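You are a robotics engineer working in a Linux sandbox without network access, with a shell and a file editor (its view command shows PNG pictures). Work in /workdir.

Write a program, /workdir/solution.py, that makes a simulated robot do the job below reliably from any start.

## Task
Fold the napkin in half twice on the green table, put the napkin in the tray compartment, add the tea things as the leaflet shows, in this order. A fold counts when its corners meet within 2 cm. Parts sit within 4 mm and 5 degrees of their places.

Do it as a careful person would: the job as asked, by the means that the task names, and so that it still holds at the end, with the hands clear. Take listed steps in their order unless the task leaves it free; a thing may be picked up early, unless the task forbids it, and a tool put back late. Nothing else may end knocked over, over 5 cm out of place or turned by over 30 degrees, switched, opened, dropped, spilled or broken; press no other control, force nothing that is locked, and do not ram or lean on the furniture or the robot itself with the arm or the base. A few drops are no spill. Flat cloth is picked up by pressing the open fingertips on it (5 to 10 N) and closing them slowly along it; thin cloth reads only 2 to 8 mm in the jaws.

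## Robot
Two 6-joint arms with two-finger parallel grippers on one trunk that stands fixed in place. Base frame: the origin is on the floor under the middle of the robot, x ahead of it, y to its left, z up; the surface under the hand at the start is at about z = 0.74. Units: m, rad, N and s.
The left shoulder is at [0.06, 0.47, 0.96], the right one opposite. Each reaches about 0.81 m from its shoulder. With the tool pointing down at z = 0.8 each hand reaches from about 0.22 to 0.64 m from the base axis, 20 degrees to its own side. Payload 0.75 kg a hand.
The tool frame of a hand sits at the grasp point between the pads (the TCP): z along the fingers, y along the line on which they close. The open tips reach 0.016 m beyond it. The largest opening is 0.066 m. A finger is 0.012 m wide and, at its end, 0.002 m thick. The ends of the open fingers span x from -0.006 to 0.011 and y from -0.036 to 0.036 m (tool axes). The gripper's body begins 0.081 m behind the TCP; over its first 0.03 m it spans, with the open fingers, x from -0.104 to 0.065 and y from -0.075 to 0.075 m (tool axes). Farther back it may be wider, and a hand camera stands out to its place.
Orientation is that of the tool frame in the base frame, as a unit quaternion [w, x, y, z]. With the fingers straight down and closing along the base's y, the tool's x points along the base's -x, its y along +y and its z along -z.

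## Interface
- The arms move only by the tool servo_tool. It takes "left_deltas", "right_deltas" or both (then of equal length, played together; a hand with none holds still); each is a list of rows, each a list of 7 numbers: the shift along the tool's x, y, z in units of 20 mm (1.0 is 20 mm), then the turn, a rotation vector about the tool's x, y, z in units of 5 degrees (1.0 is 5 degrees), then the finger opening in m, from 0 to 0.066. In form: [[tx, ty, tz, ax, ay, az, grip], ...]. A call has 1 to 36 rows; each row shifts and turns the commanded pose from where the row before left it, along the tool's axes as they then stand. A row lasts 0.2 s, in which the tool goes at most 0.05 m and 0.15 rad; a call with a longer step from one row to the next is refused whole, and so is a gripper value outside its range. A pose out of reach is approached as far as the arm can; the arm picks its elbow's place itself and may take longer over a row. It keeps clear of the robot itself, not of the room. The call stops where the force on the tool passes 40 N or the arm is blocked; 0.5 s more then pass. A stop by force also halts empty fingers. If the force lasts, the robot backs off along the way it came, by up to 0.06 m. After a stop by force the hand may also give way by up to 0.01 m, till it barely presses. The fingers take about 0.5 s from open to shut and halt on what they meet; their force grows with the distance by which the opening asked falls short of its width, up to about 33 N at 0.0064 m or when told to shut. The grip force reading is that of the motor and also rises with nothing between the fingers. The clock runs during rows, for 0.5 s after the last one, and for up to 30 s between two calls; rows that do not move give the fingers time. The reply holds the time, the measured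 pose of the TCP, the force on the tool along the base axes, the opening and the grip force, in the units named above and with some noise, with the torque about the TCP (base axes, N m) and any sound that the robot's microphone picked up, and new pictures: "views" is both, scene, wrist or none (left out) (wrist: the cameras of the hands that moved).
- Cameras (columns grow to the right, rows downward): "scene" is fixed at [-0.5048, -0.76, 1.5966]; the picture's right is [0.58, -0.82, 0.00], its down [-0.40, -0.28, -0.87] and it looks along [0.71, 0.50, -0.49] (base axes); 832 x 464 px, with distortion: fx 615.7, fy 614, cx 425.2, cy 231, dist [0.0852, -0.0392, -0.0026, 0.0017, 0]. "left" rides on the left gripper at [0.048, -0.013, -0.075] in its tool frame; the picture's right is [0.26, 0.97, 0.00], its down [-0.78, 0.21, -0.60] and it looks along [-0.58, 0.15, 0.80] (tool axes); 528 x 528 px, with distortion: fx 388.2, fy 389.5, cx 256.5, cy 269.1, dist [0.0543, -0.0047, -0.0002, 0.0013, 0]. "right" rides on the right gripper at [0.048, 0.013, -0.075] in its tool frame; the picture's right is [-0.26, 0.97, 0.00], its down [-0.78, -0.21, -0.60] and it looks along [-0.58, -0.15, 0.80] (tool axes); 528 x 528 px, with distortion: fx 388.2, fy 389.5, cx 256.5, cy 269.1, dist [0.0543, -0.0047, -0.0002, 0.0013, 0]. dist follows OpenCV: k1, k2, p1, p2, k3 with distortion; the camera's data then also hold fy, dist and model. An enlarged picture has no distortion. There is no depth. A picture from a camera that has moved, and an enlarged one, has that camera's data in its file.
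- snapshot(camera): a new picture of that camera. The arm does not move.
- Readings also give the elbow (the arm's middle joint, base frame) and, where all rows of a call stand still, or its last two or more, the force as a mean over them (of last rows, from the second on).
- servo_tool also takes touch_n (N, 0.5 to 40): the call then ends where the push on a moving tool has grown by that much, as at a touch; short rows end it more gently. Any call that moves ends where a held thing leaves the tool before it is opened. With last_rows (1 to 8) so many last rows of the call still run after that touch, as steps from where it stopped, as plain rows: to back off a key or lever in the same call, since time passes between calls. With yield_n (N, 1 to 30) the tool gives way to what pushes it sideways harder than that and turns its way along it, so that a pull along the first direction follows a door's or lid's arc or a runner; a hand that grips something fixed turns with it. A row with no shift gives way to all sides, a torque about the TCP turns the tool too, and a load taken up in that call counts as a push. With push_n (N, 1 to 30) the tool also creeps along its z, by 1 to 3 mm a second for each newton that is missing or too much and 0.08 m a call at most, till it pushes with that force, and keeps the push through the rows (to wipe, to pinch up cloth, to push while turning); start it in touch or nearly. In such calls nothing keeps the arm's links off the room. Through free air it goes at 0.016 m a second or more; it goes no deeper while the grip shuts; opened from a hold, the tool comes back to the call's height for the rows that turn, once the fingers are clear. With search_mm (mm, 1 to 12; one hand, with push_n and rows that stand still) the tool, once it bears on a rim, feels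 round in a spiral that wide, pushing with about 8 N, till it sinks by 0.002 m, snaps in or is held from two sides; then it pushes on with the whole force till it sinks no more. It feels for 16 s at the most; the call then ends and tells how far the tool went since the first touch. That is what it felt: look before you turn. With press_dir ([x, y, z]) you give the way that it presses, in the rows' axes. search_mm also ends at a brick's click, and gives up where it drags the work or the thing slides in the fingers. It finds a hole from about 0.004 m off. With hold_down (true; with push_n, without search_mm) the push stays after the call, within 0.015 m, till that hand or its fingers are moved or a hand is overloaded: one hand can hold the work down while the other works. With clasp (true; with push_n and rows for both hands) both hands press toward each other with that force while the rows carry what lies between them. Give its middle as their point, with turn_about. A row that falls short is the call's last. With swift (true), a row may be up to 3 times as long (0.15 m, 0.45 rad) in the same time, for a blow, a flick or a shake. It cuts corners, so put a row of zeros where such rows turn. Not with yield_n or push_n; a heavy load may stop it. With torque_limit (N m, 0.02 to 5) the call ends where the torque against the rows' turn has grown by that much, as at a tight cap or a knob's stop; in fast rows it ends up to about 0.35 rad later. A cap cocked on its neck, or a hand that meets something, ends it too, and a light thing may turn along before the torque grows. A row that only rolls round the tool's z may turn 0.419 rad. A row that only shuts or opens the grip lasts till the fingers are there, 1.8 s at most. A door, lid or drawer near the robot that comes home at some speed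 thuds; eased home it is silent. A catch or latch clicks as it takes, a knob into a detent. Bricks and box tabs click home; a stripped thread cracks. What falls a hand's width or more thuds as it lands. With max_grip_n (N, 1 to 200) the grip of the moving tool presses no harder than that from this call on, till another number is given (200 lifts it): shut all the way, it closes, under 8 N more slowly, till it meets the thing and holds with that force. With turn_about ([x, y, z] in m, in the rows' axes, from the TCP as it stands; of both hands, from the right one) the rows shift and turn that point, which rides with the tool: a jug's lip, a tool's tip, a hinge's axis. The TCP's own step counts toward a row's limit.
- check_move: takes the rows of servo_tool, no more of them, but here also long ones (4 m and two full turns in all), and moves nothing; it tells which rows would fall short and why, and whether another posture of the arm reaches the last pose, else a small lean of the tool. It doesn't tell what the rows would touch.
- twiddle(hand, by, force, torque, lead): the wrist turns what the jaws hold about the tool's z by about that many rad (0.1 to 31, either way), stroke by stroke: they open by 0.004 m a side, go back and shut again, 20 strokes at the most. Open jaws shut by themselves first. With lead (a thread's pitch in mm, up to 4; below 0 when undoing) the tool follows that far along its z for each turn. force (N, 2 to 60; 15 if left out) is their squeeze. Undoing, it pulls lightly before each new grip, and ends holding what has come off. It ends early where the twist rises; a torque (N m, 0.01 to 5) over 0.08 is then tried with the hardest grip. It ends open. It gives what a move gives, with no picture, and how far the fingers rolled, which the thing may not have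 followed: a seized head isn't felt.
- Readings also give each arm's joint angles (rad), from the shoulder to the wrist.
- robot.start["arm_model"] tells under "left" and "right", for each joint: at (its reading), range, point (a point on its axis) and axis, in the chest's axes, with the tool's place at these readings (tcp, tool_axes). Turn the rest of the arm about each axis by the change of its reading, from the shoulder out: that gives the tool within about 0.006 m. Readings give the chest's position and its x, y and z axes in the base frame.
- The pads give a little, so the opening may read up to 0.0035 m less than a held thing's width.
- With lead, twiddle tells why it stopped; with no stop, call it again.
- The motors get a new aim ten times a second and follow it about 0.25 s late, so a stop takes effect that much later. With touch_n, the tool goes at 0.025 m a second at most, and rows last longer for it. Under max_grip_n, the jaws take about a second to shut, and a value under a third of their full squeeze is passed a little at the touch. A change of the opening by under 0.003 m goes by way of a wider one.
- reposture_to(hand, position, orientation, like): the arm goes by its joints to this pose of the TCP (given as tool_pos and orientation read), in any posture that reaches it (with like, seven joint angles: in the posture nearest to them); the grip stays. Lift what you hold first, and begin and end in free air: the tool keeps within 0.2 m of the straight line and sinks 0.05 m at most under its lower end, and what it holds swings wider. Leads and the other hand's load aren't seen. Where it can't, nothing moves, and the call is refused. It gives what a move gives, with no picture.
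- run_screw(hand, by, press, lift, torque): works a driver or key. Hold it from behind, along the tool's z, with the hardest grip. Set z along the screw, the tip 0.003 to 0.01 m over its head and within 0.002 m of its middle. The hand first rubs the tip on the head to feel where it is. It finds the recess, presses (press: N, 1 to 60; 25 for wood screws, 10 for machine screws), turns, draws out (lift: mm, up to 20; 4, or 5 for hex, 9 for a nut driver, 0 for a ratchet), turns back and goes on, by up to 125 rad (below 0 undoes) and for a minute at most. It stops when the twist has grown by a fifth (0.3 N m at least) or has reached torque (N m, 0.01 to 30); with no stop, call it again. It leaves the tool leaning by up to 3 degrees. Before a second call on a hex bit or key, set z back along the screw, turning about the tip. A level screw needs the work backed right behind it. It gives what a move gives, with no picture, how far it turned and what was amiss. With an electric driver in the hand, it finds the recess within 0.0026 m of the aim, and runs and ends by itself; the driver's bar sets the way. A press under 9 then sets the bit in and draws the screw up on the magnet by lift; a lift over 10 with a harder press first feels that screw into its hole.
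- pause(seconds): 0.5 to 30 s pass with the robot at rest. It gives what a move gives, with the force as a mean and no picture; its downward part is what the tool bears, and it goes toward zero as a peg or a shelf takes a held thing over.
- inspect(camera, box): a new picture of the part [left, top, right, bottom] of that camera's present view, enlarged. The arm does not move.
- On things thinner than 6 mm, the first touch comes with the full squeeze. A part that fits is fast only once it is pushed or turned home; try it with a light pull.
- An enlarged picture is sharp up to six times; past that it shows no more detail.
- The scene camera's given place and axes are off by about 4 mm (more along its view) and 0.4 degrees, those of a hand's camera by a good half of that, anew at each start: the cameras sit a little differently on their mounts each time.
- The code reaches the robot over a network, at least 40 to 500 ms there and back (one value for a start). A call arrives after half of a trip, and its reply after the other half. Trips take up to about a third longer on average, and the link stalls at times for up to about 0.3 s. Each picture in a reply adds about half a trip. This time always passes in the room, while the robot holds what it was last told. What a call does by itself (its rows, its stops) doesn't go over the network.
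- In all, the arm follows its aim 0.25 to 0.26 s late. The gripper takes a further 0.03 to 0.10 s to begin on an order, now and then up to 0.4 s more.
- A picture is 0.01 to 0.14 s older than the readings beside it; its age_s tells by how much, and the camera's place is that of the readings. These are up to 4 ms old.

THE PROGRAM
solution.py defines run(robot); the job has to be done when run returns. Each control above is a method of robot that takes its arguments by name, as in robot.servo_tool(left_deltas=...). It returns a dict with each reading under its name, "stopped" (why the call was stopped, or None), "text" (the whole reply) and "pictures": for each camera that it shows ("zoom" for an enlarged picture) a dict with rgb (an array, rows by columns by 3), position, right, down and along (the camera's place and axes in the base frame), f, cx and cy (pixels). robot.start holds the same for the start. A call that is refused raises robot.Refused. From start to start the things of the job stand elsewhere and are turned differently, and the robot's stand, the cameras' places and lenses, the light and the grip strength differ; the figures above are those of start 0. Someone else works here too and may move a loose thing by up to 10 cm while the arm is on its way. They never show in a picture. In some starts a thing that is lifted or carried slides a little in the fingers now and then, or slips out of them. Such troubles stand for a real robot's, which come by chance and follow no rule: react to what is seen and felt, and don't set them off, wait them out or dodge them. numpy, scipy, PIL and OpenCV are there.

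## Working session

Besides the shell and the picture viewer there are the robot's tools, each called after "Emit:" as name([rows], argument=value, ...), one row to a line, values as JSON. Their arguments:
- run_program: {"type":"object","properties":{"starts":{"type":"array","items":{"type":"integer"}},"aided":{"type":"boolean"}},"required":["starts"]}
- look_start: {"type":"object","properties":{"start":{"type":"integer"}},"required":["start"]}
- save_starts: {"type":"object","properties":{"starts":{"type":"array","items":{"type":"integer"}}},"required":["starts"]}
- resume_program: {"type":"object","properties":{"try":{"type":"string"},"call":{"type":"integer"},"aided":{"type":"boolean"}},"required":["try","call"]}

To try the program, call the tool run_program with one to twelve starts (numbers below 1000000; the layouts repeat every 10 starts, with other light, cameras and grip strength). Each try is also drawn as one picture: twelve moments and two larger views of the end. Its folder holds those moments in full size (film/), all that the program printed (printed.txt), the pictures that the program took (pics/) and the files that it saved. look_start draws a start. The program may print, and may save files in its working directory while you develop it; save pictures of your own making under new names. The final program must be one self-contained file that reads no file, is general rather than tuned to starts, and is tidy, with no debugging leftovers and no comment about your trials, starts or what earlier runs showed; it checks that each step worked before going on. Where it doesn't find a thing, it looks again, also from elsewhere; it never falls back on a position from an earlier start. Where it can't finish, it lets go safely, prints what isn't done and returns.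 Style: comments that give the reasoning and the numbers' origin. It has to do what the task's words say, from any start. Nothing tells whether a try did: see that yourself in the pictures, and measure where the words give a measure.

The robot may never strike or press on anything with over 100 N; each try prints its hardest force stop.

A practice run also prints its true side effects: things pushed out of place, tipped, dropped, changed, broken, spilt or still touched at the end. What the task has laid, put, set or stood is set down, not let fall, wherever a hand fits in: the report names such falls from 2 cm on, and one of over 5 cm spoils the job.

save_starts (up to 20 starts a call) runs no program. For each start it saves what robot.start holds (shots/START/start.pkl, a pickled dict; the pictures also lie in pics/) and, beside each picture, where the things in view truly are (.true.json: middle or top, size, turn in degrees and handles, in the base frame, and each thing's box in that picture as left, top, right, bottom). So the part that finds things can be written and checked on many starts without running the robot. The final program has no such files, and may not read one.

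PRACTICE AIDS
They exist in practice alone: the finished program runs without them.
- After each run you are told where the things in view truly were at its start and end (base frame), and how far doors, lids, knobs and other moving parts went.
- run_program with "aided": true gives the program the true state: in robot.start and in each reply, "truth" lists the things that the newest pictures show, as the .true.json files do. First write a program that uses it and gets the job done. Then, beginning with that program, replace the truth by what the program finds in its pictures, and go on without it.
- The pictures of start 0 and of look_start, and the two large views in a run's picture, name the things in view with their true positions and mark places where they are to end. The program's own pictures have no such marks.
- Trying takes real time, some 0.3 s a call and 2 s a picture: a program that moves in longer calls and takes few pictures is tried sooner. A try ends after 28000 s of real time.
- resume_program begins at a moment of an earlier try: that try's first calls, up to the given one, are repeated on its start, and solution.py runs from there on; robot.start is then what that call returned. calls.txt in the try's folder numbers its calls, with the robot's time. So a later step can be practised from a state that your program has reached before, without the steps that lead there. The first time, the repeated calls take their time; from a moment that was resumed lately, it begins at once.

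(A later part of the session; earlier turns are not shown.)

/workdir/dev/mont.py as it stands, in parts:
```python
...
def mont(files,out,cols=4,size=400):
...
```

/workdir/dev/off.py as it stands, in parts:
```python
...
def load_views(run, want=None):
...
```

```bash
cd /workdir; cat dev/src/b_arm.py
```

```text
# ---------------------------------------------------------------- one arm

class Arm:
    """An arm's kinematics, the errors of its readings and the play that friction gives it."""

    JOINTS = [0, 1, 3, 4, 5, 6]  # of the seven angles that are read, the third is always 0
    # Likely sizes of the errors, after the robot's description: six joint zeros (rad), sag of
    # four joints (rad per m of lever), and the camera's shift (m) and turn (rad) on its mount.
    SPREAD = np.r_[0.02, 0.015, 0.015, 0.05, 0.04, 0.06, [0.02] * 4, [0.003] * 3, [0.005] * 3]
    # N m per rad, from how the force reading grows as the command sinks into the table.
    STIFFNESS = np.array([230.0, 230, 230, 80, 80, 80])

    def __init__(self, name, start):
        self.name = name
        model = start["arm_model"][name]
        chest = np.round(start["chest position"], 3)  # the trunk stands upright and still
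        self.zero = np.array(model["at"])[self.JOINTS]
        self.limits = np.array(model["range"])[self.JOINTS]
        self.pivots = np.array(model["point"])[self.JOINTS] + chest
        self.hinges = unit(np.array(model["axis"])[self.JOINTS])
        self.tcp = np.array(model["tcp"]) + chest
        u, _, v = np.linalg.svd(np.array(model["tool_axes"]).T)
        self.tool_axes = u @ v
        self.shoulder = self.pivots[1]
        self.errors = np.zeros(len(self.SPREAD))
        self.push = 0.0          # the force with which the tool is to press down
        self.update(start)
        self.grip = OPEN if self.width > 0.06 else self.width
        self.restart(*self.chain(self.joints - self.droop(self.joints))[:2])

    def update(self, reply):
        self.width = float(reply[self.name + "_grip_width"])
        self.force = np.array(reply[self.name + "_force"], float)
        # The angles are rounded to 1 mrad, the position to 0.1 mm, so the latter refines them.
        joints = np.array(reply[self.name + "_joint angles"], float)[self.JOINTS]
        position, _, jacobian = self.chain(joints)
        self.joints = joints + np.linalg.pinv(jacobian[:3]) @ (reply[self.name + "_tool_pos"] - position)

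    def chain(self, joints):
        """The tool's position, axes and Jacobian at these angles."""
        rotation, shift, hinges, pivots = np.eye(3), np.zeros(3), [], []
        for hinge, pivot, angle in zip(self.hinges, self.pivots, joints - self.zero):
            hinges.append(rotation @ hinge)
            pivots.append(rotation @ pivot + shift)
            step = turn(hinge * angle)
            shift = shift + rotation @ (pivot - step @ pivot)
            rotation = rotation @ step
        position = rotation @ self.tcp + shift
        jacobian = np.hstack([np.cross(hinges, position - np.array(pivots)), hinges]).T
        return position, rotation @ self.tool_axes, jacobian

    def solve(self, position, axes, joints):
        """The angles, near the given ones, that put the tool at this pose."""
        for _ in range(60):
            p, r, jacobian = self.chain(joints)
            miss = np.r_[position - p, turn_of(axes @ r.T)]
            if norm(miss) < 3e-5:
                return joints
            step = np.linalg.solve(jacobian.T @ jacobian + 1e-6 * np.eye(6), jacobian.T @ miss)
            joints = joints + step * min(1.0, 0.4 / norm(step))
        raise Trouble(f"the {self.name} hand can't reach {np.round(position, 3)}")

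    def misread(self, joints, errors=None):
        """By how much the true angles exceed these readings."""
        errors = self.errors if errors is None else errors
        return errors[:6] - np.r_[0, errors[6:10], 0] * self.chain(joints)[2][2]

    def pose(self, joints=None, errors=None):
        """Where the tool truly is."""
        joints = self.joints if joints is None else joints
        return self.chain(joints + self.misread(joints, errors))[:2]

    def mount(self, view, errors=None):
        """The camera's true place and axes in the tool's frame."""
        errors = self.errors if errors is None else errors
        p, r, _ = self.chain(view.joints)
        return r.T @ (view.read[0] - p) + errors[10:13], turn(errors[13:]) @ r.T @ view.read[1]

    def camera_pose(self, view, errors=None):
        p, r = self.pose(view.joints, errors)
        place, axes = self.mount(view, errors)
        return p + r @ place, r @ axes

    def outward(self, point):
        """The heading from the shoulder to this point."""
        return bearing(np.asarray(point)[:2] - self.shoulder[:2])

    def reaches(self, position, axes):
        """Whether the pose is reached 0.04 rad off the joints' ends and with a bent elbow."""
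        wrist = position - 0.2 * axes[:, 2]  # the wrist's centre is 0.2 m behind the TCP
        if not 0.17 < norm(wrist - self.shoulder) < 0.594:  # 0.606 m with the arm stretched
            return False
        seed = np.array([0, 0.6, 1.3, 0, 1.3, 0.0])
        seed[0] = self.hinges[0, 2] * np.radians(self.outward(wrist))
        seed[5] = self.hinges[0, 2] * np.radians(wrap(self.outward(wrist) + 90 - bearing(axes[:, 1])))
        try:
            joints = self.solve(position, axes, seed)
        except Trouble:
            return False
        joints = joints - self.misread(joints)
        inside = (joints > self.limits[:, 0] + 0.04) & (joints < self.limits[:, 1] - 0.04)
        return bool(inside.all() and joints[4] > 0.25)  # a straight wrist is singular

    def least_lean(self, points, heading, offset=TIP):
        """The smallest lean with which the tool's point at offset reaches all points, or None."""
        for lean in range(0, 66, 3):
            axes = attitude(heading, lean)
            if all(self.reaches(p - axes @ offset, axes) for p in points):
                return lean
        return None

    # A joint only starts to move once its command is ahead of it by its play, and the
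    # shoulder also droops under the arm's weight. Both were measured by comparing commands
    # with readings all over the workspace; both grow with the shoulder's lever.

    def droop(self, joints):
        return np.array([0, 0.05 * abs(self.chain(joints)[2][2, 1]), 0, 0, 0, 0])

    def play(self, joints):
        """A sixth less than the measured play, so that corrections don't overshoot."""
        lever = min(abs(self.chain(joints)[2][2, 1]), 0.58)
        return np.array([0.0025, 0.004 + 0.028 * lever, 0.0062, 0.001, 0.003, 0.002])

    def restart(self, position, axes):
        """Take this as the commanded pose, with the joints anywhere in their play."""
        self.command = (position, axes)
        self.aim = self.solve(position, axes, self.joints)
        self.ahead = np.zeros(6)
        self.settle()

    def settle(self):
        """At rest in free air: plan on from where the arm is, and allow for what it is off."""
        self.goal = self.joints
        self.bias = self.aim - self.goal + self.droop(self.goal) - self.ahead * self.play(self.goal)

    def command_for(self, position, axes):
        """The pose to command next, so that the tool truly gets to the given one."""
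        misread = self.misread(self.goal)
        goal = self.solve(position, axes, self.goal + misread) - misread
        # The play is crossed within two encoder counts (3 mrad) of a joint's turning back.
        self.ahead = np.clip(self.ahead + (goal - self.goal) / 0.0015, -1, 1)
        self.goal = goal
        self.aim = (goal + self.bias - self.droop(goal) + self.ahead * self.play(goal)
                    - self.push * self.chain(goal)[2][2] / self.STIFFNESS)
        return self.chain(self.aim)[:2]


def between(a, b, share):
    """The pose this share of the way from a to b."""
    return a[0] + share * (b[0] - a[0]), a[1] @ turn(share * turn_of(a[1].T @ b[1]))


def steps_between(a, b, shift, angle):
    return max(1, int(np.ceil(max(norm(b[0] - a[0]) / shift, norm(turn_of(a[1].T @ b[1])) / angle))))


# ---------------------------------------------------------------- the whole robot

class Rig:
    """Moves the hands to true poses and takes pictures with true camera poses."""

    def __init__(self, robot):
        self.robot = robot
        self.left, self.right = Arm("left", robot.start), Arm("right", robot.start)
        self.arms = {"left": self.left, "right": self.right}
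        self.scene_errors = np.zeros(6)
        self.scene = View("scene", robot.start["pictures"]["scene"])
        self.table = 0.74        # roughly, as told; the calibration measures it
        self.white = {}          # what white looks like to each camera

    def take(self, reply):
        for arm in self.arms.values():
            arm.update(reply)

    def move(self, paths, speed=0.15, grip=None, rest=0, free=True, **options):
        """Take hands through their lists of poses together; returns why it stopped, if it did.

        grip is the opening to reach by the end. free=False says that the hand ends up touching
        something: the lag is then a push, and must not be taken for an error to correct."""
        last = {arm: arm.pose(arm.goal) for arm in paths}
        plan = {arm: [arm.command] for arm in paths}
        before = {arm: (arm.goal, arm.ahead, arm.aim) for arm in paths}
        try:
            for poses in zip(*paths.values()):
                goals = dict(zip(paths, poses))
                count = max(steps_between(last[a], goals[a], 0.2 * speed, 0.12) for a in paths)
                for k in range(1, count + 1):
                    ends = {a: a.command_for(*between(last[a], goals[a], k / count)) for a in paths}
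                    # Crossing the play can make a step too long for one row (0.05 m, 0.15 rad).
                    parts = max(steps_between(plan[a][-1], ends[a], 0.049, 0.147) for a in paths)
                    for arm, commands in plan.items():
                        commands += [between(commands[-1], ends[arm], (j + 1) / parts) for j in range(parts)]
                last = goals
        except Trouble:
            for arm in paths:
                arm.goal, arm.ahead, arm.aim = before[arm]
            raise
        rows = {}
        for arm, commands in plan.items():
            grips = np.linspace(arm.grip, arm.grip if grip is None else grip, len(commands))
            rows[arm] = list(zip(commands, grips))[1:]
            rows[arm] += rows[arm][-1:] * rest
        stopped = self.play(rows, **options)
        if free and not stopped:
            for arm in paths:
                arm.settle()
        return stopped

    def play(self, rows, **options):
        """Send rows of (commanded pose, opening), at most 36 in a call."""
        for first in range(0, len(next(iter(rows.values()))), 36):
            deltas, ways = {}, {}
            for arm in rows:
                ways[arm] = [arm.command]
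                deltas[arm.name + "_deltas"] = []
                for (position, axes), grip in rows[arm][first:first + 36]:
                    p, r = arm.command
                    row = np.r_[r.T @ (position - p) / 0.02, np.degrees(turn_of(r.T @ axes)) / 5,
                                np.clip(grip, 0, OPEN)]
                    deltas[arm.name + "_deltas"].append(row.round(6).tolist())
                    arm.command, arm.grip = (position, axes), row[6]
                    ways[arm].append(arm.command)
            reply = self.robot.servo_tool(**deltas, **options)
            self.take(reply)
            if reply["stopped"]:
                # The command is now the reading, or lies on its way as far as the tool has got.
                for arm, way in ways.items():
                    p, r, _ = arm.chain(arm.joints)
                    near = [between(a, b, s) for a, b in zip(way, way[1:]) for s in np.linspace(0, 1, 11)]
                    if "measured one" in reply["stopped"]:
                        near = [(p, r)]
                    arm.restart(*min(near, key=lambda c: norm(c[0] - p) + 0.1 * norm(turn_of(r.T @ c[1]))))
                return reply["stopped"]
        return None

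    def fingers(self, arms, opening, rows=1, rest=2, **options):
        """Bring the jaws to this opening over so many rows, with the arms' command unchanged."""
        return self.play({arm: [(arm.command, g) for g in
                                np.r_[np.linspace(arm.grip, opening, rows + 1)[1:], [opening] * rest]]
                          for arm in arms}, **options)

    def press(self, arms, force, rest=1):
        """Where the tools are, bring their downward push to this force over three rows.

        Each joint is wound up by its own share of the load, so the tool neither tilts nor skids."""
        rows = {arm: [] for arm in arms}
        for arm in arms:
            pose = arm.pose(arm.goal)
            for arm.push in np.linspace(arm.push, force, 4)[1:]:
                rows[arm].append((arm.command_for(*pose), arm.grip))
            rows[arm] += rows[arm][-1:] * rest
        return self.play(rows)

    def trim(self, goals, within=0.001, tries=4):
        """Repeat the move to a pose in free air until the readings say that the tool is there."""
        for _ in range(tries):
            off = {arm: [goal] for arm, goal in goals.items()
                   if norm((arm.pose()[0] - goal[0]) * [1, 1, 0.5]) > within}
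            if not off or self.move(off, speed=0.02, rest=1):
                return

    def park(self, *arms):
        """Raise hands (both, if none is named) out of the way, in front of their shoulders."""
        self.move({arm: [(at_height(arm.shoulder + [0.24, 0, 0], self.table + 0.3), attitude(0))]
                   for arm in arms or self.arms.values()}, speed=0.2)

    def locate(self, view):
        """Give a view its camera's true pose."""
        if view.camera == "scene":
            view.place = view.read[0] + self.scene_errors[:3]
            view.axes = turn(self.scene_errors[3:]) @ view.read[1]
        else:
            view.place, view.axes = self.arms[view.camera].camera_pose(view)

    def look(self, camera, around=None, half=0.2):
        """A new picture; the scene camera's is enlarged to the square round a point if given."""
        if camera == "scene" and around is not None:
            box = self.scene.project(around + half * np.array([[1, 1, 0], [1, -1, 0], [-1, -1, 0], [-1, 1, 0]]))
            size = np.array(self.scene.rgb.shape[1::-1])
            low = np.clip(box.min(0), 0, size - 60)
            high = np.clip(box.max(0), low + 60, size)
            reply = self.robot.inspect(camera=camera, box=[int(v) for v in (*low, *high)])
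            view = View(camera, reply["pictures"]["zoom"])
        else:
            view = View(camera, self.robot.snapshot(camera=camera)["pictures"][camera])
        if camera in self.arms:
            view.joints = self.arms[camera].joints
        view.rgb /= self.white.get(camera, 1.0)
        self.locate(view)
        self.mask_robot(view)
        return view

    def mask_robot(self, view):
        pass
```

```bash
cd /workdir; cat dev/src/c_calib.py; cat dev/dbg.py dev/cl.py dev/var.sh dev/mk.sh dev/last.sh dev/off.py
```

```text
# ---------------------------------------------------------------- calibration
#
# The hands are read up to 6 degrees off, which is centimetres on the table. The fruit slices
# printed on the flat napkin are seen from several postures, and the arms' errors, the cameras'
# errors, the table's height and the slices' places are fitted together.

# Outline of a finger as its hand's camera sees it, measured from pictures: three lines in tool
# axes, y counted from the jaw's face. They are the outer edge, the tip and the inner edge.
FINGER_EDGES = 1e-3 * np.array([[[12.1, 11.5, -4.5], [8.05, 2.9, 15.5]],
                                [[8.05, 0.0, 15.5], [-1.6, 0.0, 15.6]],
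                                [[-1.6, 0.0, 15.6], [-10.6, 2.5, -9.4]]])

# Postures for the left hand (mirrored for the right): the TCP's x and y from the napkin's
# middle, its height, then heading, lean and roll. Every joint has to vary to be told apart.
CALIBRATION_POSES = [(-0.17, 0.13, 0.25, -45, 0, 0), (-0.06, 0.14, 0.20, -50, -18, 0),
                     (0.04, 0.19, 0.17, -115, 0, 0), (-0.06, 0.15, 0.14, -60, 24, 0),
                     (-0.18, 0.13, 0.14, -10, 0, -15), (-0.20, 0.25, 0.16, -62, 5, 12)]


def find_slices(view, middle, half):
    """Round coloured spots on a bright ground: rows of x, y, z, radius and two hue numbers."""
    grid = Grid(middle, half, 0.001)
    image, seen = view.from_above(grid)
    image = cv2.GaussianBlur(image, (0, 0), 0.8)
    # Closing with a square wider than any slice (5 cm) leaves the cloth's own colour.
    ground = cv2.morphologyEx(image, cv2.MORPH_CLOSE, np.ones((61, 61), np.uint8))
    tint = image / np.maximum(ground, 1)
    spots = ((tint.min(2) < 0.74) | ~seen).astype(np.uint8)
    spots = cv2.morphologyEx(spots, cv2.MORPH_CLOSE, grid.disc(0.005))  # across the white spokes
    found = []
    for contour in cv2.findContours(spots, cv2.RETR_LIST, cv2.CHAIN_APPROX_NONE)[0]:
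        hull = cv2.convexHull(contour)
        m = cv2.moments(hull)
        radius = np.sqrt(m["m00"] / np.pi)
        if not 12 < radius < 32 or radius < 0.88 * cv2.minEnclosingCircle(hull)[1]:
            continue
        cell = np.array([m["m10"], m["m01"]]) / m["m00"]
        ring = np.array([along(a)[:2] for a in range(0, 360, 6)])
        rings = (cell + ring * np.array([0.5 * radius, 0.7 * radius, radius + 4])[:, None, None])
        colours = cv2.remap(image, rings.astype(np.float32), None, cv2.INTER_LINEAR)
        white = np.median(colours[2], 0)
        colour = colours[:2].mean((0, 1)) / np.maximum(white, 1)
        whole = np.percentile(colours[2].min(1), 3) > 0.7 * white.min()
        if whole and white.min() > 0.65 * white.max() and colour.max() > 0.7 and np.ptp(colour) > 0.15:
            found.append(np.r_[grid.point(cell), radius * grid.step, np.diff(colour), white])
    return np.reshape(found, (-1, 9))


def finger_shift(arm, view):
    """How far the camera is off its mount, from the outline of the wide open fingers."""
    shares = np.linspace(0.15, 0.85, 8)[:, None]
    points, tangents = [], []
    for side in (1, -1):
        for a, b in (FINGER_EDGES + [0, OPEN / 2, 0]) * [1, side, 1]:
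            points += list(a + shares * (b - a))
            tangents += [side * (b - a)] * len(shares)
    points, tangents = np.array(points), np.array(tangents)
    grey = np.sqrt(cv2.GaussianBlur(view.rgb.max(2), (0, 0), 0.8))
    place, axes = arm.mount(view, 0 * arm.errors)
    shift = np.zeros(3)
    for reach in (30, 12, 4):    # pixels; a millimetre is four of them
        pixels, normals = view.normals(points, tangents, (place + shift, axes))
        line = pixels[:, None] + normals[:, None] * np.arange(-reach, reach, 0.5)[:, None]
        rise = np.gradient(view.sample(line, grey if reach > 4 else grey ** 2), axis=1)
        edges = line[np.arange(len(line)), rise.argmax(1)]
        shift = best_fit(lambda s: ((view.project(points, (place + s, axes)) - edges) * normals).sum(1),
                         shift, 0.5)
    return shift


def match_slices(views, middle, within):
    """Give the slices of all views common numbers; returns their places and the sightings."""
    known, sightings = [], []
    for view in views:
        numbers, slices = [], find_slices(view, middle, 0.3)
        for spot in slices:
            # Slices of one colour and size lie 15 cm apart, well beyond any error of the arms.
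            like = [k for k, other in enumerate(known) if norm(other[:2] - spot[:2]) < within
                    and abs(other[3] - spot[3]) < 0.004 and norm(other[4:6] - spot[4:6]) < 0.17]
            if not like:
                like = [len(known)]
                known.append(spot)
            numbers.append(min(like, key=lambda k: norm(known[k][:2] - spot[:2])))
        sightings.append((view, np.array(numbers, int), slices))
    counts = np.bincount(np.concatenate([s[1] for s in sightings]), minlength=len(known))
    often = counts >= 3
    renumber = np.cumsum(often) - 1
    return (np.reshape(known, (-1, 9))[often, :2],
            [(view, renumber[n[often[n]]], view.project(s[often[n], :3]), s[often[n], 6:])
             for view, n, s in sightings if often[n].sum() >= 3])


def fit_errors(rig, views, middle, within, shifts):
    """Fit all errors to the views. Returns the slices' middle and the worst view's misfit (px)."""
    places, sightings = match_slices(views, at_height(middle, rig.table), within)
    if any(sum(s[0].camera == name for s in sightings) < 4 for name in rig.arms):
        return middle, np.inf
    n = len(Arm.SPREAD)
    spread = np.r_[Arm.SPREAD, Arm.SPREAD, [0.005] * 3, [0.007] * 3, 0.02]
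    prior = np.r_[np.zeros(2 * n + 6), 0.74]
    for k, name in enumerate(rig.arms):
        prior[k * n + 10:k * n + 13], spread[k * n + 10:k * n + 13] = shifts[name], 0.0005

    def misfits(x):
        points = np.c_[x[len(prior):].reshape(-1, 2), np.full(len(places), x[len(prior) - 1])]
        errors = {"left": x[:n], "right": x[n:2 * n], "scene": x[2 * n:2 * n + 6]}
        for view, numbers, pixels, _ in sightings:
            e = errors[view.camera]
            if view.camera == "scene":
                pose = view.read[0] + e[:3], turn(e[3:]) @ view.read[1]
            else:
                pose = rig.arms[view.camera].camera_pose(view, e)
            yield (view.project(points[numbers], pose) - pixels).ravel()

    x = np.r_[rig.left.errors, rig.right.errors, rig.scene_errors, rig.table, places.ravel()]
    x = best_fit(lambda x: np.concatenate(list(misfits(x))), x, 2.0, 5,
                 np.r_[prior, places.ravel()], np.r_[spread, np.ones(places.size)])
    rig.left.errors, rig.right.errors, rig.scene_errors = x[:n], x[n:2 * n], x[2 * n:2 * n + 6]
    rig.table = x[len(prior) - 1]
    for view in views + [rig.scene]:
        rig.locate(view)
    rig.whites = {name: np.concatenate([s[3] for s in sightings if s[0].camera == name] + [np.zeros((0, 3))])
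                  for name in ("left", "right", "scene")}
    worst = max(np.median(np.abs(m)) for m in misfits(x))
    return at_height(x[len(prior):].reshape(-1, 2).mean(0), rig.table), worst


def find_print(rig):
    """The rough middle of the flat napkin, from whichever camera shows enough of its print."""
    for heading in (-50, -20, -80):
        rig.move({arm: [(np.array([0.29, 0.2 * SIDE[name], rig.table + 0.29]),
                         attitude(heading * SIDE[name]))] for name, arm in rig.arms.items()},
                 speed=0.2, grip=OPEN, rest=1)
        for camera in ("right", "left", "scene"):
            slices = find_slices(rig.look(camera), [0.55, 0, rig.table], 0.5)
            if len(slices) >= 8:
                near = np.linalg.norm(slices[:, :3] - np.median(slices[:, :3], 0), axis=1) < 0.25
                return (slices[near, :3].min(0) + slices[near, :3].max(0)) / 2
    raise Trouble("no flat napkin was found")


def calibrate(rig):
    """Calibrate arms and cameras on the flat napkin; returns its middle."""
    for _ in range(3):
        middle, views = find_print(rig), []
        for x, y, z, heading, lean, roll in CALIBRATION_POSES:
            goals = {}
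            for name, arm in rig.arms.items():
                side = SIDE[name]
                axes = attitude(side * heading, lean) @ turn([np.radians(side * roll), 0, 0])
                position = middle + [x, side * y, z]
                for _ in range(20):
                    if arm.reaches(position, axes):
                        goals[arm] = [(position, axes)]
                        break
                    position = position - 0.015 * along(arm.outward(position))
            rig.move(goals, speed=0.2, rest=2)
            views += [rig.look(arm.name) for arm in goals]
        rig.park()
        views.append(rig.look("scene", middle))
        shifts = {name: np.median([finger_shift(arm, v) for v in views if v.camera == name], 0)
                  for name, arm in rig.arms.items()}
        # The second round finds the slices anew, in pictures that are now laid out truly.
        for within in (0.065, 0.012):
            middle, worst = fit_errors(rig, views, middle, within, shifts)
        # A view that fits worse than this means that the napkin was moved meanwhile.
        if worst < 3.0:
            for name, whites in rig.whites.items():
                if len(whites):
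                    rig.white[name] = np.median(whites / whites.mean(1)[:, None], 0).astype(np.float32)
            return middle
        for arm in rig.arms.values():
            arm.errors = 0 * arm.errors
        rig.scene_errors, rig.table = np.zeros(6), 0.74
    raise Trouble("the cameras could not be calibrated on the napkin")



# ======== development harness (not part of the final program)
import pickle as _pk, base64 as _b64, zlib as _zl, time as _tm, traceback as _tb, sys as _sys
np.set_printoptions(precision=4, suppress=True, linewidth=200)
class Rec:
    def __init__(s, robot):
        s._r = robot; s.start = robot.start; s.Refused = robot.Refused; s.n = 0; s.truth = {}; s.clock = 0
        s._f = open('calls.pkl', 'wb'); s._dump(('start', {}, dict(robot.start))); s._see(robot.start)
    def _dump(s, x):
        n, kw, r = x; r = dict(r)
        r['pictures'] = {k: {**p, 'rgb': cv2.imencode('.png', p['rgb'])[1]} for k, p in (r.get('pictures') or {}).items()}
        _pk.dump((n, kw, r), s._f); s._f.flush()
    def _see(s, r):
        for t in r.get('truth') or []: s.truth[t['name']] = t
        s.clock = r.get('clock', s.clock)
    def __getattr__(s, name):
        def f(**kw):
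            r = getattr(s._r, name)(**kw); s.n += 1; s._dump((name, kw, r)); s._see(r); s.last = r
            if r.get('stopped'): LOG('STOPPED', r['stopped'])
            for l in r['text'].split('\n'):
                if 'sound' in l or 'heard' in l: LOG('SOUND', l)
            return r
        return f
REC = None; _lf = None
def LOG(*a):
    global _lf
    _lf = _lf or open('log.txt', 'w')
    print('[%d %.0fs]' % (REC.n, REC.clock), *a, file=_lf); _lf.flush()
def _plain(o, skip): return {k: v for k, v in o.__dict__.items() if k not in skip}
def CKPT(name, rig, **extra):
    d = dict(rig=_plain(rig, ('robot', 'left', 'right', 'arms', 'scene')), left=rig.left.__dict__, right=rig.right.__dict__, extra=extra,
             scene={**_plain(rig.scene, ('rgb', 'clear')), 'shape': rig.scene.rgb.shape}, n=REC.n)
    open('ckpt_%s.txt' % name, 'w').write(_b64.b64encode(_zl.compress(_pk.dumps(d))).decode()); LOG('CKPT', name)
def RESTORE(text):
    d = _pk.loads(_zl.decompress(_b64.b64decode(text)))
    rig = Rig.__new__(Rig); rig.__dict__.update(d['rig']); rig.robot = REC; rig.arms = {}
    for h in SIDE:
        a = Arm.__new__(Arm); a.__dict__.update(d[h]); setattr(rig, h, a); rig.arms[h] = a
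    rig.scene = View.__new__(View); rig.scene.__dict__.update(d['scene']); rig.scene.rgb = np.zeros(d['scene']['shape'], np.float32)
    return rig, d['extra']
_look = Rig.look
def _look2(self, *a, **k):
    v = _look(self, *a, **k); v.n = REC.n
    d = _plain(v, ('rgb', 'clear')); d.update(white=self.white.get(v.camera), table=self.table, truth=dict(REC.truth), caller=[f.name for f in _tb.extract_stack()[-5:-1]],
        arms={h: dict(x.__dict__) for h, x in self.arms.items()})
    with open('views.pkl', 'ab') as f: _pk.dump(d, f)
    return v
Rig.look = _look2
_settle = Arm.settle
def _settle2(a):
    miss = a.chain(a.joints)[0] - a.chain(a.goal)[0] if hasattr(a, 'goal') else np.zeros(3)
    _settle(a)
    if REC:
        with open('settle.pkl', 'ab') as f: _pk.dump((REC.n, a.name, a.joints, a.aim, a.ahead, a.bias, a.chain(a.joints)[2][2], miss), f)
Arm.settle = _settle2
def SAVE(name, img): cv2.imwrite(name + '.png', np.clip(img, 0, 255).astype(np.uint8)[..., ::-1])
def run(robot):
    global REC
    REC = Rec(robot); t0 = _tm.time()
    try: main(REC)
    except Exception: LOG(_tb.format_exc()); print(_tb.format_exc()[-150:])
    LOG('real time', _tm.time() - t0, 'cpu', _tm.process_time())
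def NAP(tag=''):
    t=REC.truth['napkin']; LOG(tag,'own',t['own_corners'],'top',t['top_z'],'open',t['lies_open'],{k:v for k,v in t.items() if k not in ('name','centre','corners','own_corners','top_z','lies_open')}); return np.array(t['own_corners'])
def ST(tag,arms):
    for a in arms:
        p,R=a.pose(); LOG(tag,a.name,'tip',p+R@TIP,'F',a.force,'w',a.width,REC.last.get(a.name+'_grip_force'))
def SHOT(rig,tag,c,half=0.2): SAVE('s%02d_%s'%(REC.n,tag),rig.look('scene',np.array(c),half).rgb); NAP(tag)
def HAND(rig,tag,a): SAVE('h%02d_%s'%(REC.n,tag),rig.look(a.name).rgb)
def tip(p,R): return (np.array(p)-R@TIP,R)
def low(p,R): return (np.array(p)-R@np.array([0.008,0,0.0156]),R)

def TOP(rig,a,c,tag='top',half=0.2,h=0.24):
    c=at_height(c,rig.table); hd=a.outward(c); A=attitude(hd,0)
    rig.move({a:[(c-along(hd)*0.07+UP*h,A)]},grip=OPEN,rest=2,speed=0.2)
    v=rig.look(a.name); SAVE('s%02d_%s'%(REC.n,tag),np.rot90(v.from_above(Grid(c,half,0.0008))[0][:,:],1)[:,::-1]); return NAP(tag)
def TRUE(rig): rig.look('scene'); return np.array([at_height(c,rig.table) for c in NAP()])
def pinch(rig,P,A,w,force=6,shift=None,n=8):
    rig.move({a:[low(P[a]+UP*0.05,A[a]),low(P[a]+UP*0.016,A[a])] for a in P},grip=w,rest=1)
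    rig.trim({a:low(P[a]+UP*0.008,A[a]) for a in P},0.002,2)
    rig.move({a:[low(P[a],A[a])] for a in P},speed=0.03,free=False); rig.press(P,force); ST('press',P)
    if shift is None:
        for _ in range(5):
            if not rig.fingers(P,0,rows=max(1,int(max(a.width for a in P)/0.0109)),rest=0): break
            for a in P: a.grip=a.width; a.push=0; a.bias=0*a.bias; a.ahead[1]=1
            rig.press(P,force); ST('again',P)
    else:
        rig.move({a:[low(P[a]+shift[a]*(k+1)/n,A[a]) for k in range(n)] for a in P},grip=0,free=False,rest=2)
    ST('shut',P); rig.press(P,0,2); ST('eased',P)
def SP(C): LOG('SPREAD',(1000*np.linalg.norm(C[:,None]-C,axis=2)[np.triu_indices(4,1)]).round())
def CHECK(rig,goals):
    d={}
    for a,(p,R) in goals.items():
        p0,r=a.command; d[a.name+'_deltas']=[np.r_[r.T@(p-p0)/0.02,np.degrees(turn_of(r.T@R))/5,0.066].round(5).tolist()]
    return rig.robot.check_move(**d)['text']
#!/bin/bash
# var.sh body.py "PAR dict" ckpt
cd /workdir; (cat dev/cl.py $1; echo "PAR=$2") > /tmp/exp.py; dev/mk.sh /tmp/exp.py $3
#!/bin/bash
# usage: mk.sh experiment.py [checkpoint file]
cd /workdir; cat dev/src/*.py > dev/lib.py; cat dev/lib.py dev/dbg.py $1 > solution.py
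[ -n "$2" ] && echo "STATE='$(cat $2)'" >> solution.py
python3 -m py_compile solution.py
#!/bin/bash
cd /workdir; d=$(ls -d runs/* | tail -1); echo $d; cut -c1-200 $d/log.txt | grep -v '^  \|^Trace' | sed 's/\b0\.\([0-9]\)/.\1/g; s/, /,/g; s/ {}//'; python3 dev/mont.py ${1:-4} ${2:-420} $(ls $d/[sh][0-9]*.png | awk -F/ '{print substr($NF,2), $0}' | sort -n | cut -d' ' -f2); true
"""offline helpers: load a run"""
import pickle, glob, sys, os, json
sys.path.insert(0,'/workdir/dev')
for _f in sorted(glob.glob('/workdir/dev/src/*.py')): exec(compile(open(_f).read(),_f,'exec'))
_lk=Rig.look
exec(open('/workdir/dev/dbg.py').read()); Rig.look=_lk
from mont import mont
def stream(p):
    out=[]
    with open(p,'rb') as f:
        while True:
            try: out.append(pickle.load(f))
            except Exception: return out
def load_views(run, want=None):
    calls=stream(run+'/calls.pkl'); out=[]
    for d in stream(run+'/views.pkl'):
        if want and not want(d): continue
        v=View.__new__(View); v.__dict__.update(d)
        p=list(calls[d['n']][2]['pictures'].values())[0]
        v.rgb=cv2.imdecode(p['rgb'],1).astype(np.float32)/(1 if d['white'] is None else d['white']); v.clear=np.ones(v.rgb.shape[:2],np.float32)
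        out.append(v)
    return out
def rig_of(v):
    rig=Rig.__new__(Rig); rig.arms={}; rig.table=v.table
    for h in SIDE:
        a=Arm.__new__(Arm); a.__dict__.update(v.arms[h]); setattr(rig,h,a); rig.arms[h]=a
    return rig
```

```bash
cd /workdir; for f in e11b e16b e14b e17b; do echo "## $f"; cat dev/$f.py; done; cat dev/mont.py; cat dev/truepose.py; ls runs/024_start4 runs/024_start4/pics | head -60
```

```text
## e11b
def main(robot):
    rig,ex=RESTORE(STATE); m=ex['middle']; L,R=rig.left,rig.right; L.push=R.push=0.
    w=PAR['w']; C=TRUE(rig); ey=unit(C[0]-C[1]); ex_=np.cross(ey,UP); c=C.mean(0)
    A={a:attitude(bearing(ex_)-90*SIDE[a.name],PAR['lean']) for a in (L,R)}
    P={a:c+SIDE[a.name]*ey*(0.16-PAR['side']) for a in (L,R)}
    pinch(rig,P,A,w,PAR['F']); HAND(rig,'shut',R); SHOT(rig,'shut',m)
    H=0.16-w/2; sh=-ey*0.04
    rig.move({a:[low(P[a]+UP*0.08,A[a]),low(P[a]+UP*(H+0.008)+sh+ex_*0.02,A[a])] for a in P},speed=0.07,rest=2); ST('up',P); SHOT(rig,'up',m)
    if min(a.width for a in P)<0.0004: return
    def way(a,d,h,r): return low(P[a]+sh+ex_*(0.02-d)+UP*h,turn(-ey*np.radians(r))@A[a])
    rig.move({a:[way(a,*x) for x in((0.03,H-0.012,5),(0.08,H-0.06,15))] for a in P},speed=0.06,rest=1); SHOT(rig,'mid',m-ex_*0.08)
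    rig.move({a:[way(a,*x) for x in((0.13,0.04,25),(0.165,0.008,30))] for a in P},speed=0.06,rest=1); ST('down',P); SHOT(rig,'down',m-ex_*0.08)
    rig.fingers(P,0.016,rows=2)
    rig.move({a:[way(a,*x) for x in((0.19,0.035,30),(0.16,0.12,0))] for a in P},speed=0.08); rig.park(L); C=TOP(rig,R,m-ex_*0.05+sh); SHOT(rig,'end',m-ex_*0.05)
    LOG('MISS',C[0]-C[3],C[1]-C[2]); CKPT('fold1',rig,middle=m)
    ey=unit(at_height(C[0]+C[3]-C[1]-C[2],0)); ex_=np.cross(ey,UP); c=at_height(C.mean(0),rig.table)-ex_*0.08
    A={R:attitude(bearing(ex_),R.least_lean([c-UP*0.02],bearing(ex_)))}; P={R:c}; LOG(A[R][2,2])
    pinch(rig,P,A,w,PAR['F']); HAND(rig,'shut',R)
    rig.move({a:[low(P[a]+UP*0.08,A[a]),low(P[a]+UP*(H+0.02),turn(ex_*0.15)@A[a])] for a in P},speed=0.07,rest=2); ST('up',P); SHOT(rig,'up',c)
    def way(a,d,h,r): return low(P[a]+ey*(0.03-d)+UP*h,turn(ex_*np.radians(r))@A[a])
    rig.move({a:[way(a,*x) for x in((0,H+0.02,15),(0.03,H-0.012,15),(0.08,H-0.06,20))] for a in P},speed=0.06,rest=1); SHOT(rig,'mid',c)
    rig.move({a:[way(a,*x) for x in((0.13,0.04,30),(0.16,0.01,30))] for a in P},speed=0.06,rest=1); ST('down',P); SHOT(rig,'down',c)
    rig.fingers(P,0.02,rows=2)
    rig.move({a:[way(a,*x) for x in((0.18,0.04,30),(0.16,0.12,0))] for a in P},speed=0.08); C=TOP(rig,R,c-ey*0.05); SHOT(rig,'end',c-ey*0.05,half=0.12)
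    CKPT('fold2',rig,middle=m)
## e16b
def main(robot):
    rig,ex=RESTORE(STATE); m=ex['middle']; L,R=rig.left,rig.right; w=PAR['w']; C=TRUE(rig)
    ey=unit(at_height(C[0]+C[3]-C[1]-C[2],0)); ex_=np.cross(ey,UP); c=at_height(C.mean(0),rig.table); hd=bearing(ex_)
    P={R:c-ex_*0.03,L:c-ex_*0.125}; lean=R.least_lean([P[R]-UP*0.01],hd); LOG(lean)
    A={R:attitude(hd,lean),L:attitude(hd,lean+33)}; H=0.16-w/2; c=c-ex_*0.08
    rig.move({R:[low(P[R]+UP*0.06,A[R])]}); rig.move({L:[low(P[L]+[-0.03,0.25,0.15],A[L]),low(P[L]+[-0.03,0,0.06],A[L])]})
    pinch(rig,P,A,w,PAR['F']);
    def way(a,d,h,r): return low(P[a]+ey*(0.11-d)+UP*h,turn(ex_*np.radians(r if a is R else 0))@A[a])
    rig.move({a:[way(a,0.11,0.08,0),way(a,0.08,H+0.02,10),way(a,0.02,H+0.02,25)] for a in P},speed=0.07,rest=2); ST('up',P); CKPT('up',rig,middle=m)
    rig.move({a:[way(a,*x) for x in((0.05,H-0.005,22),(0.09,H-0.05,20),(0.14,0.035,20),(0.16,0.008,18))] for a in P},speed=0.07,rest=1); ST('down',P); SHOT(rig,'down',c)
    rig.fingers(P,0.02,rows=2)
    rig.move({a:[way(a,*x) for x in((0.172,0.045,18),(0.15,0.1,0))] for a in P},speed=0.1)
    rig.move({L:[low(P[L]+[-0.03,0,0.1],A[L]),low(P[L]+[-0.03,0.25,0.15],A[L])]}); rig.park(L); C=TOP(rig,R,c+ey*0.02); SHOT(rig,'end',c+ey*0.02,half=0.12)
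    SP(C); CKPT('fold2',rig,middle=m)

    p=P[R]-ex_*0.045-ey*0.05; X=ex_
    def at(q,r): return low(q,turn(X*np.radians(r))@attitude(3))
    rig.move({R:[at(p+[0,-0.03,0.07],20),at(p+[0,-0.005,0.02],20)]},grip=0.045,rest=1); rig.trim({R:at(p+[0,0,0.008],20)},0.002,2); ST('in',[R]); HAND(rig,'in',R)
    rig.fingers([R],0,rows=2,rest=0); ST('shut',[R])
    h=0.04; q=np.array([0.425,-0.375,0.746])
    rig.move({R:[at(p+[0,-0.02,0.02],35),at(p+[0.01,-0.08,h],40),at(p+[0.02,-0.16,h],40),at(q+[0,0.02,h-0.01],40),at(q+[0,0,0.008],40)]},speed=0.07,rest=1); ST('down',[R])
    rig.fingers([R],0.016,rows=2); rig.move({R:[at(q+[0,-0.03,0.04],40),at(q+[0,-0.03,0.12],0)]},speed=0.1); C=TOP(rig,R,q+[0,0.06,0]); SP(C);  SHOT(rig,'end',q+[0,0.06,0],0.14)
    CKPT('tray',rig,middle=m)
## e14b
def SP(C): LOG('SPREAD',(1000*np.linalg.norm(C[:,None]-C,axis=2)[np.triu_indices(4,1)]).round())
def main(robot):
    rig,ex=RESTORE(STATE); m=ex['middle']; L,R=rig.left,rig.right
    p=np.array([0.396,-0.1245,rig.table]); X=along(3)
    def at(q,r): return low(q,turn(X*np.radians(r))@attitude(3))
    rig.move({R:[at(p+[0,-0.03,0.07],20),at(p+[0,-0.005,0.02],20)]},grip=0.04,rest=1); rig.trim({R:at(p+[0,0,0.008],20)},0.002,2); ST('in',[R]); HAND(rig,'in',R)
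    rig.fingers([R],0,rows=2,rest=0); ST('shut',[R]); HAND(rig,'shut',R)
    h=PAR['h']; q=np.array([0.418,-0.375,0.746])
    rig.move({R:[at(p+[0,-0.01,0.03],30),at(p+[0,-0.06,h],40),at(p+[0.01,-0.14,h],40)]},speed=0.07); ST('mid',[R]); SHOT(rig,'mid',p+[0,-0.1,0],0.14); SP(NAP())
    rig.move({R:[at(q+[0,0.02,h-0.01],35),at(q+[0,0,0.008],35)]},speed=0.07,rest=1); ST('down',[R]); SHOT(rig,'down',q+[0,0.06,0],0.14)
    rig.fingers([R],0.016,rows=2); rig.move({R:[at(q+[0,-0.03,0.04],35),at(q+[0,-0.03,0.12],0)]},speed=0.1); C=TOP(rig,R,q+[0,0.06,0]); SP(C);  SHOT(rig,'end',q+[0,0.06,0],0.14)
    CKPT('tray',rig,middle=m)
## e17b
def main(robot):
    rig=Rig(robot); m=calibrate(rig); L,R=rig.left,rig.right; CKPT('cal',rig,middle=m); rig.look('scene')
    def go(g):
        g={a:[p] for a,p in g.items() if a.reaches(*p)}
        if not g: return LOG('no reach')
        rig.move(g,speed=0.2,rest=2,grip=OPEN)
        for a in g: rig.look(a.name)
    go({a:(m+[-0.06,0.18*SIDE[a.name],0.25],attitude(-75*SIDE[a.name])) for a in (L,R)})
    T=at_height(REC.truth['bamboo tea tray']['centre'],rig.table)
    go({R:(T+[-0.12,0,0.28],attitude(10,-10)),L:(np.array([0.27,0.36,1.0]),attitude(-15,-5))})
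    go({R:(T+[0.06,-0.13,0.24],attitude(90,-5)),L:(np.array([0.5,0.52,0.99]),attitude(-90,-5))})
    names=['pink tea beaker','steel tea strainer','panda lid','green tea caddy','yellow sugar pot','yellow sugar lid']
    for k,n in enumerate(names):
        t=REC.truth[n]; top=np.array(t['centre']); top[2]=2*top[2]-0.74; hd=L.outward(top)+(0,30,-30)[k%3]*(top[0]<0.6); A=attitude(hd,L.least_lean([top-UP*0.03],hd) or 0)
        q=T+[0.12,0.08*(1-k%3),0.024]; h2=(20,-50,60)[k%3] if k>2 else 10
        gl=(top+UP*0.05-along(hd)*0.0,A); gr=(q+UP*0.08-along(h2)*0.02,attitude(h2,R.least_lean([q],h2) or 0))
        rig.move({L:[(at_height(L.pose()[0],0.9),L.pose()[1]),(at_height(gl[0],0.9),A)]},speed=0.2)
        go({L:gl,R:gr})
import sys,glob
from PIL import Image, ImageDraw
def mont(files,out,cols=4,size=400):
    ims=[Image.open(f).convert('RGB') if isinstance(f,str) else Image.fromarray(f) for f in files]
    hs=max(int(size*i.height/i.width) for i in ims)
    rows=(len(ims)+cols-1)//cols
    W=Image.new('RGB',(size*cols,hs*rows))
    for n,i in enumerate(ims):
        i=i.resize((size,int(size*i.height/i.width)),Image.LANCZOS)
        ImageDraw.Draw(i).text((3,3),files[n].split('/')[-1] if isinstance(files[n],str) else str(n),fill=(255,0,0))
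        W.paste(i,((n%cols)*size,(n//cols)*hs))
    W.save(out)
if __name__=='__main__':
    mont(sys.argv[3:],'/tmp/a.png',int(sys.argv[1]),int(sys.argv[2]))
from cal import *
from scipy.ndimage import map_coordinates
from scipy.spatial import cKDTree
def blobs(p,R,t,cen=(0.474,0.04)):
    res=0.0005; x1,y1=cen[0]+0.23,cen[1]+0.23
    o=ortho(p,x1-.46,x1,y1-.46,y1,0.7405,res,R,t).astype(np.float32)
    o=cv2.GaussianBlur(o,(0,0),1.0)
    v=o.max(2); g=o.min(2); w=np.median(o[g>np.percentile(g[g>0],85)],0)
    o=o/w; v=o.max(2); s=(v-o.min(2))/(v+1e-3)
    m=((s>0.2)|(v<0.45)).astype(np.uint8)
    m=cv2.morphologyEx(m,cv2.MORPH_CLOSE,cv2.getStructuringElement(cv2.MORPH_ELLIPSE,(9,9)))
    out=[]
    n,lab,st,_=cv2.connectedComponentsWithStats(m)
    for i in range(1,n):
        if not 2000<st[i,4]<12000: continue
        c=cv2.findContours((lab==i).astype(np.uint8),cv2.RETR_EXTERNAL,cv2.CHAIN_APPROX_NONE)[0][0]
        h=cv2.convexHull(c); M=cv2.moments(h)
        if M['m00']/(np.pi*cv2.minEnclosingCircle(h)[1]**2)<0.8: continue
        out.append([x1-M['m01']/M['m00']*res,y1-M['m10']/M['m00']*res,0.7405,np.sqrt(M['m00']/np.pi)*res])
    return np.array(out).reshape(-1,4)
def pnp(p,X,uv,R,t):
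    f=lambda x:(proj(p,X,rv(x[:3])@R,t+x[3:])-uv).ravel()
    s=least_squares(f,np.zeros(6),loss='soft_l1',f_scale=0.5,x_scale=0.01)
    return rv(s.x[:3])@R,t+s.x[3:],np.sqrt(np.mean(s.fun**2))
def solve(p,M,R=None,t=None):
    if R is None: R,t=Rc(p),p['position']
    for it in range(3):
        b=blobs(p,R,t)
        if len(b)<5: return None
        best=None
        for a in b:
            for m in M:
                d=m[:2]-a[:2]
                if np.linalg.norm(d)>0.045: continue
                D,I=cKDTree(M[:,[0,1,3]]).query(np.c_[b[:,:2]+d,b[:,3]]); sc=np.minimum(D,0.025).sum()
                if best is None or sc<best[0]: best=(sc,D,I)
        _,D,I=best; k=D<0.03
        R,t,e=pnp(p,M[I[k],:3],proj(p,b[k,:3],R,t),R,t)
    return R,t,e,I[k],b[k]
def edgepose(p):
    R,t=Rc(p),p['position']
    a=np.radians(3); Q=np.array([[np.cos(a),-np.sin(a)],[np.sin(a),np.cos(a)]])
    C=np.c_[np.array([[-1,-1],[1,-1],[1,1],[-1,1]])*0.16@Q.T+[0.474,0.04],np.full(4,0.7405)]
    g=cv2.GaussianBlur(p['rgb'][...,0].astype(np.float32),(0,0),0.7)
    for W in (0.04,0.01,0.003,0.003):
        UV=[];N=[];P0=[]
        for i in range(4):
            A,B_=C[i],C[(i+1)%4]; d=(B_-A)/0.32; n=np.array([d[1],-d[0],0])
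            for s in np.linspace(0.05,0.95,40):
                o=np.linspace(-W,W,161); P=A+(B_-A)*s+o[:,None]*n; uv=proj(p,P,R,t)
                v=map_coordinates(g,uv.T[::-1],order=3)
                if v.min()<55: continue
                dv=-np.gradient(v); j=dv.argmax()
                if v[:j+1].max()-v[j:].min()<40: continue
                UV.append(uv[j]);N.append(n);P0.append(A)
        f=lambda x:((back(p,UV,0.7405,rv(x[:3])@R,t+x[3:])-P0)*N).sum(1)*1e3
        s=least_squares(f,np.zeros(6),loss='cauchy',f_scale=W*100,x_scale=0.01); R,t=rv(s.x[:3])@R,t+s.x[3:]
    return R,t,np.median(abs(s.fun))
if __name__=='__main__':
    Ls=[pickle.load(open(f'runs/003_start{s}/log.pkl','rb')) for s in range(3)]
    allb=[]
    for L in Ls:
        for i,c in ((1,'left'),(13,'right'),(11,'left'),(23,'right')):
            p=L[i]['r']['pictures'][c]; R,t,e=edgepose(p); b=blobs(p,R,t); allb+=list(b)
    allb=np.array(allb); M=[]
    while len(allb):
        k=np.linalg.norm(allb[:,:2]-allb[0,:2],axis=1)<0.01
        if k.sum()>2: M.append(np.median(allb[k],0))
        allb=allb[~k]
    M=np.array(M); print(len(M)); np.save('dev/M.npy',M)
    out=[]
    for s,L in enumerate(Ls):
        for l in L:
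            h=l['tag']
            if h not in SH: continue
            p=l['r']['pictures'][h]; r=solve(p,M)
            if r is None: continue
            R,t,e,I,b=r
            tp,tR=np.array(l['r'][h+'_tool_pos']),qmat(l['r'][h+'_orientation'])
            dR=R@Rc(p).T; tcp=t+dR@(tp-p['position'])
            q=np.array(l['r'][h+'_joint angles'])
            print(s,h[0],len(I),'%.2f'%e,'dtcp',((tcp-tp)*1e3).round(1),'tool',(tR.T@(tcp-tp)*1e3).round(1),'rot base',np.degrees(lg(dR)).round(2),'tool',np.degrees(tR.T@lg(dR)).round(2))
            out.append(dict(s=s,h=h,q=q,R=R,t=t,R0=Rc(p),t0=p['position'],tp=tp,tR=tR,n=len(I),e=e))
    pickle.dump(out,open('dev/tp.pkl','wb'))
runs/024_start4:
calls.pkl
calls.txt
ckpt_cal.txt
film
film.png
log.txt
pics
printed.txt
settle.pkl
solution.py
views.pkl

runs/024_start4/pics:
000_left.json
000_left.png
000_right.json
000_right.png
000_scene.json
000_scene.png
002_right.json
002_right.png
005_left.json
005_left.png
006_right.json
006_right.png
008_left.json
008_left.png
009_right.json
009_right.png
012_left.json
012_left.png
013_right.json
013_right.png
015_left.json
015_left.png
016_right.json
016_right.png
019_left.json
019_left.png
020_right.json
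020_right.png
022_left.json
022_left.png
023_right.json
023_right.png
026_zoom.json
026_zoom.png
027_scene.json
027_scene.png
029_left.json
029_left.png
030_right.json
030_right.png
033_right.json
033_right.png
034_left.json
034_left.png
036_right.json
036_right.png
```

View /workdir/start0/pics/000_scene.png

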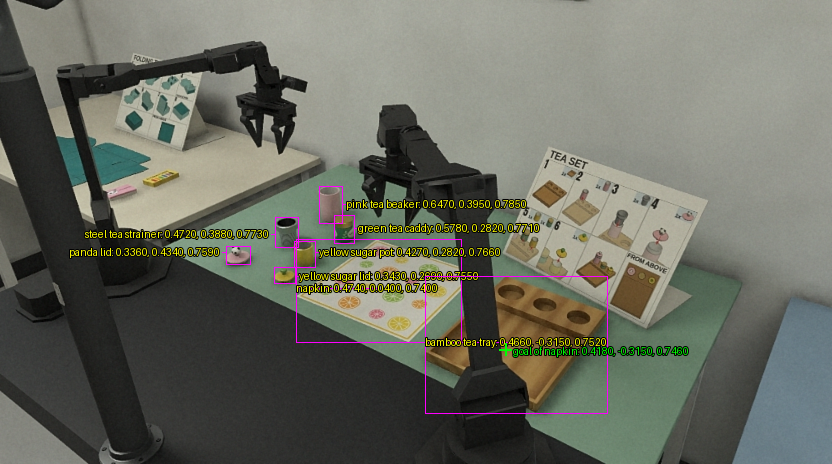

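```bash
cd /workdir; cat > /tmp/v.py <<'E'
exec(open('/workdir/dev/off.py').read())
V=load_views('runs/024_start4',lambda d:d['caller'][-1]=='go')
print([(i,v.camera,v.n) for i,v in enumerate(V)])
for k,t in V[-1].truth.items(): print(t)
mont([np.clip(v.rgb,0,255).astype(np.uint8) for v in V if v.camera=='left'],'/tmp/a.png',3,528)
mont([np.clip(v.rgb,0,255).astype(np.uint8) for v in V if v.camera=='right'],'/tmp/b.png',3,528)
E
python3 /tmp/v.py
```

```text
[(0, 'left', 25), (1, 'right', 26), (2, 'right', 28), (3, 'left', 29), (4, 'right', 31), (5, 'left', 32), (6, 'right', 35), (7, 'left', 38), (8, 'right', 39), (9, 'left', 42), (10, 'right', 43), (11, 'left', 46), (12, 'right', 47), (13, 'left', 50), (14, 'right', 51), (15, 'left', 54), (16, 'right', 55)]
{'name': 'napkin', 'centre': [0.474, 0.04, 0.74], 'corners': [[0.323, -0.128, 0.74], [0.642, -0.112, 0.74], [0.625, 0.208, 0.74], [0.306, 0.191, 0.74]], 'top_z': 0.74, 'own_corners': [[0.306, 0.191, 0.74], [0.323, -0.128, 0.74], [0.642, -0.112, 0.74], [0.625, 0.208, 0.74]], 'lies_open': 1.0}
{'name': 'green table', 'top': [0.614, 0.0, 0.74], 'size': [1.29, 0.71], 'yaw': -90.0}
{'name': 'tray compartment', 'top': [0.418, -0.315, 0.746], 'size': [0.234, 0.228], 'yaw': -90.0}
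{'name': 'pink tea beaker', 'centre': [0.71, 0.292, 0.785], 'size': [0.06, 0.06, 0.09], 'yaw': -128.0, 'tilt': 0, 'foot_top_z': [0.74, 0.83]}
{'name': 'steel tea strainer', 'centre': [0.466, 0.376, 0.773], 'size': [0.058, 0.058, 0.066], 'yaw': -95.0, 'tilt': 0, 'foot_top_z': [0.74, 0.806]}
{'name': 'panda lid', 'centre': [0.334, 0.383, 0.759], 'size': [0.06, 0.06, 0.039], 'yaw': -76.0, 'tilt': 0, 'foot_top_z': [0.74, 0.779]}
{'name': 'green tea caddy', 'centre': [0.618, 0.296, 0.771], 'size': [0.051, 0.051, 0.063], 'yaw': -114.0, 'tilt': 0, 'foot_top_z': [0.74, 0.803]}
{'name': 'yellow sugar pot', 'centre': [0.498, 0.294, 0.766], 'size': [0.048, 0.048, 0.052], 'yaw': -117.0, 'tilt': 0, 'foot_top_z': [0.74, 0.792]}
{'name': 'yellow sugar lid', 'centre': [0.408, 0.267, 0.755], 'size': [0.048, 0.048, 0.03], 'yaw': -85.0, 'tilt': 0, 'foot_top_z': [0.74, 0.77]}
{'name': 'bamboo tea tray', 'centre': [0.466, -0.315, 0.752], 'size': [0.25, 0.34, 0.024], 'yaw': -90.0, 'tilt': 0, 'foot_top_z': [0.74, 0.764]}
{'name': 'pink sticker tin', 'centre': [0.384, 1.035, 0.748], 'size': [0.085, 0.054, 0.017], 'yaw': -6.0, 'tilt': 0, 'foot_top_z': [0.74, 0.757]}
{'name': 'tea tray leaflet', 'centre': [0.81, -0.388, 0.873], 'size': [0.42, 0.193, 0.265], 'yaw': -86.0, 'tilt': 0, 'foot_top_z': [0.74, 1.005]}
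```

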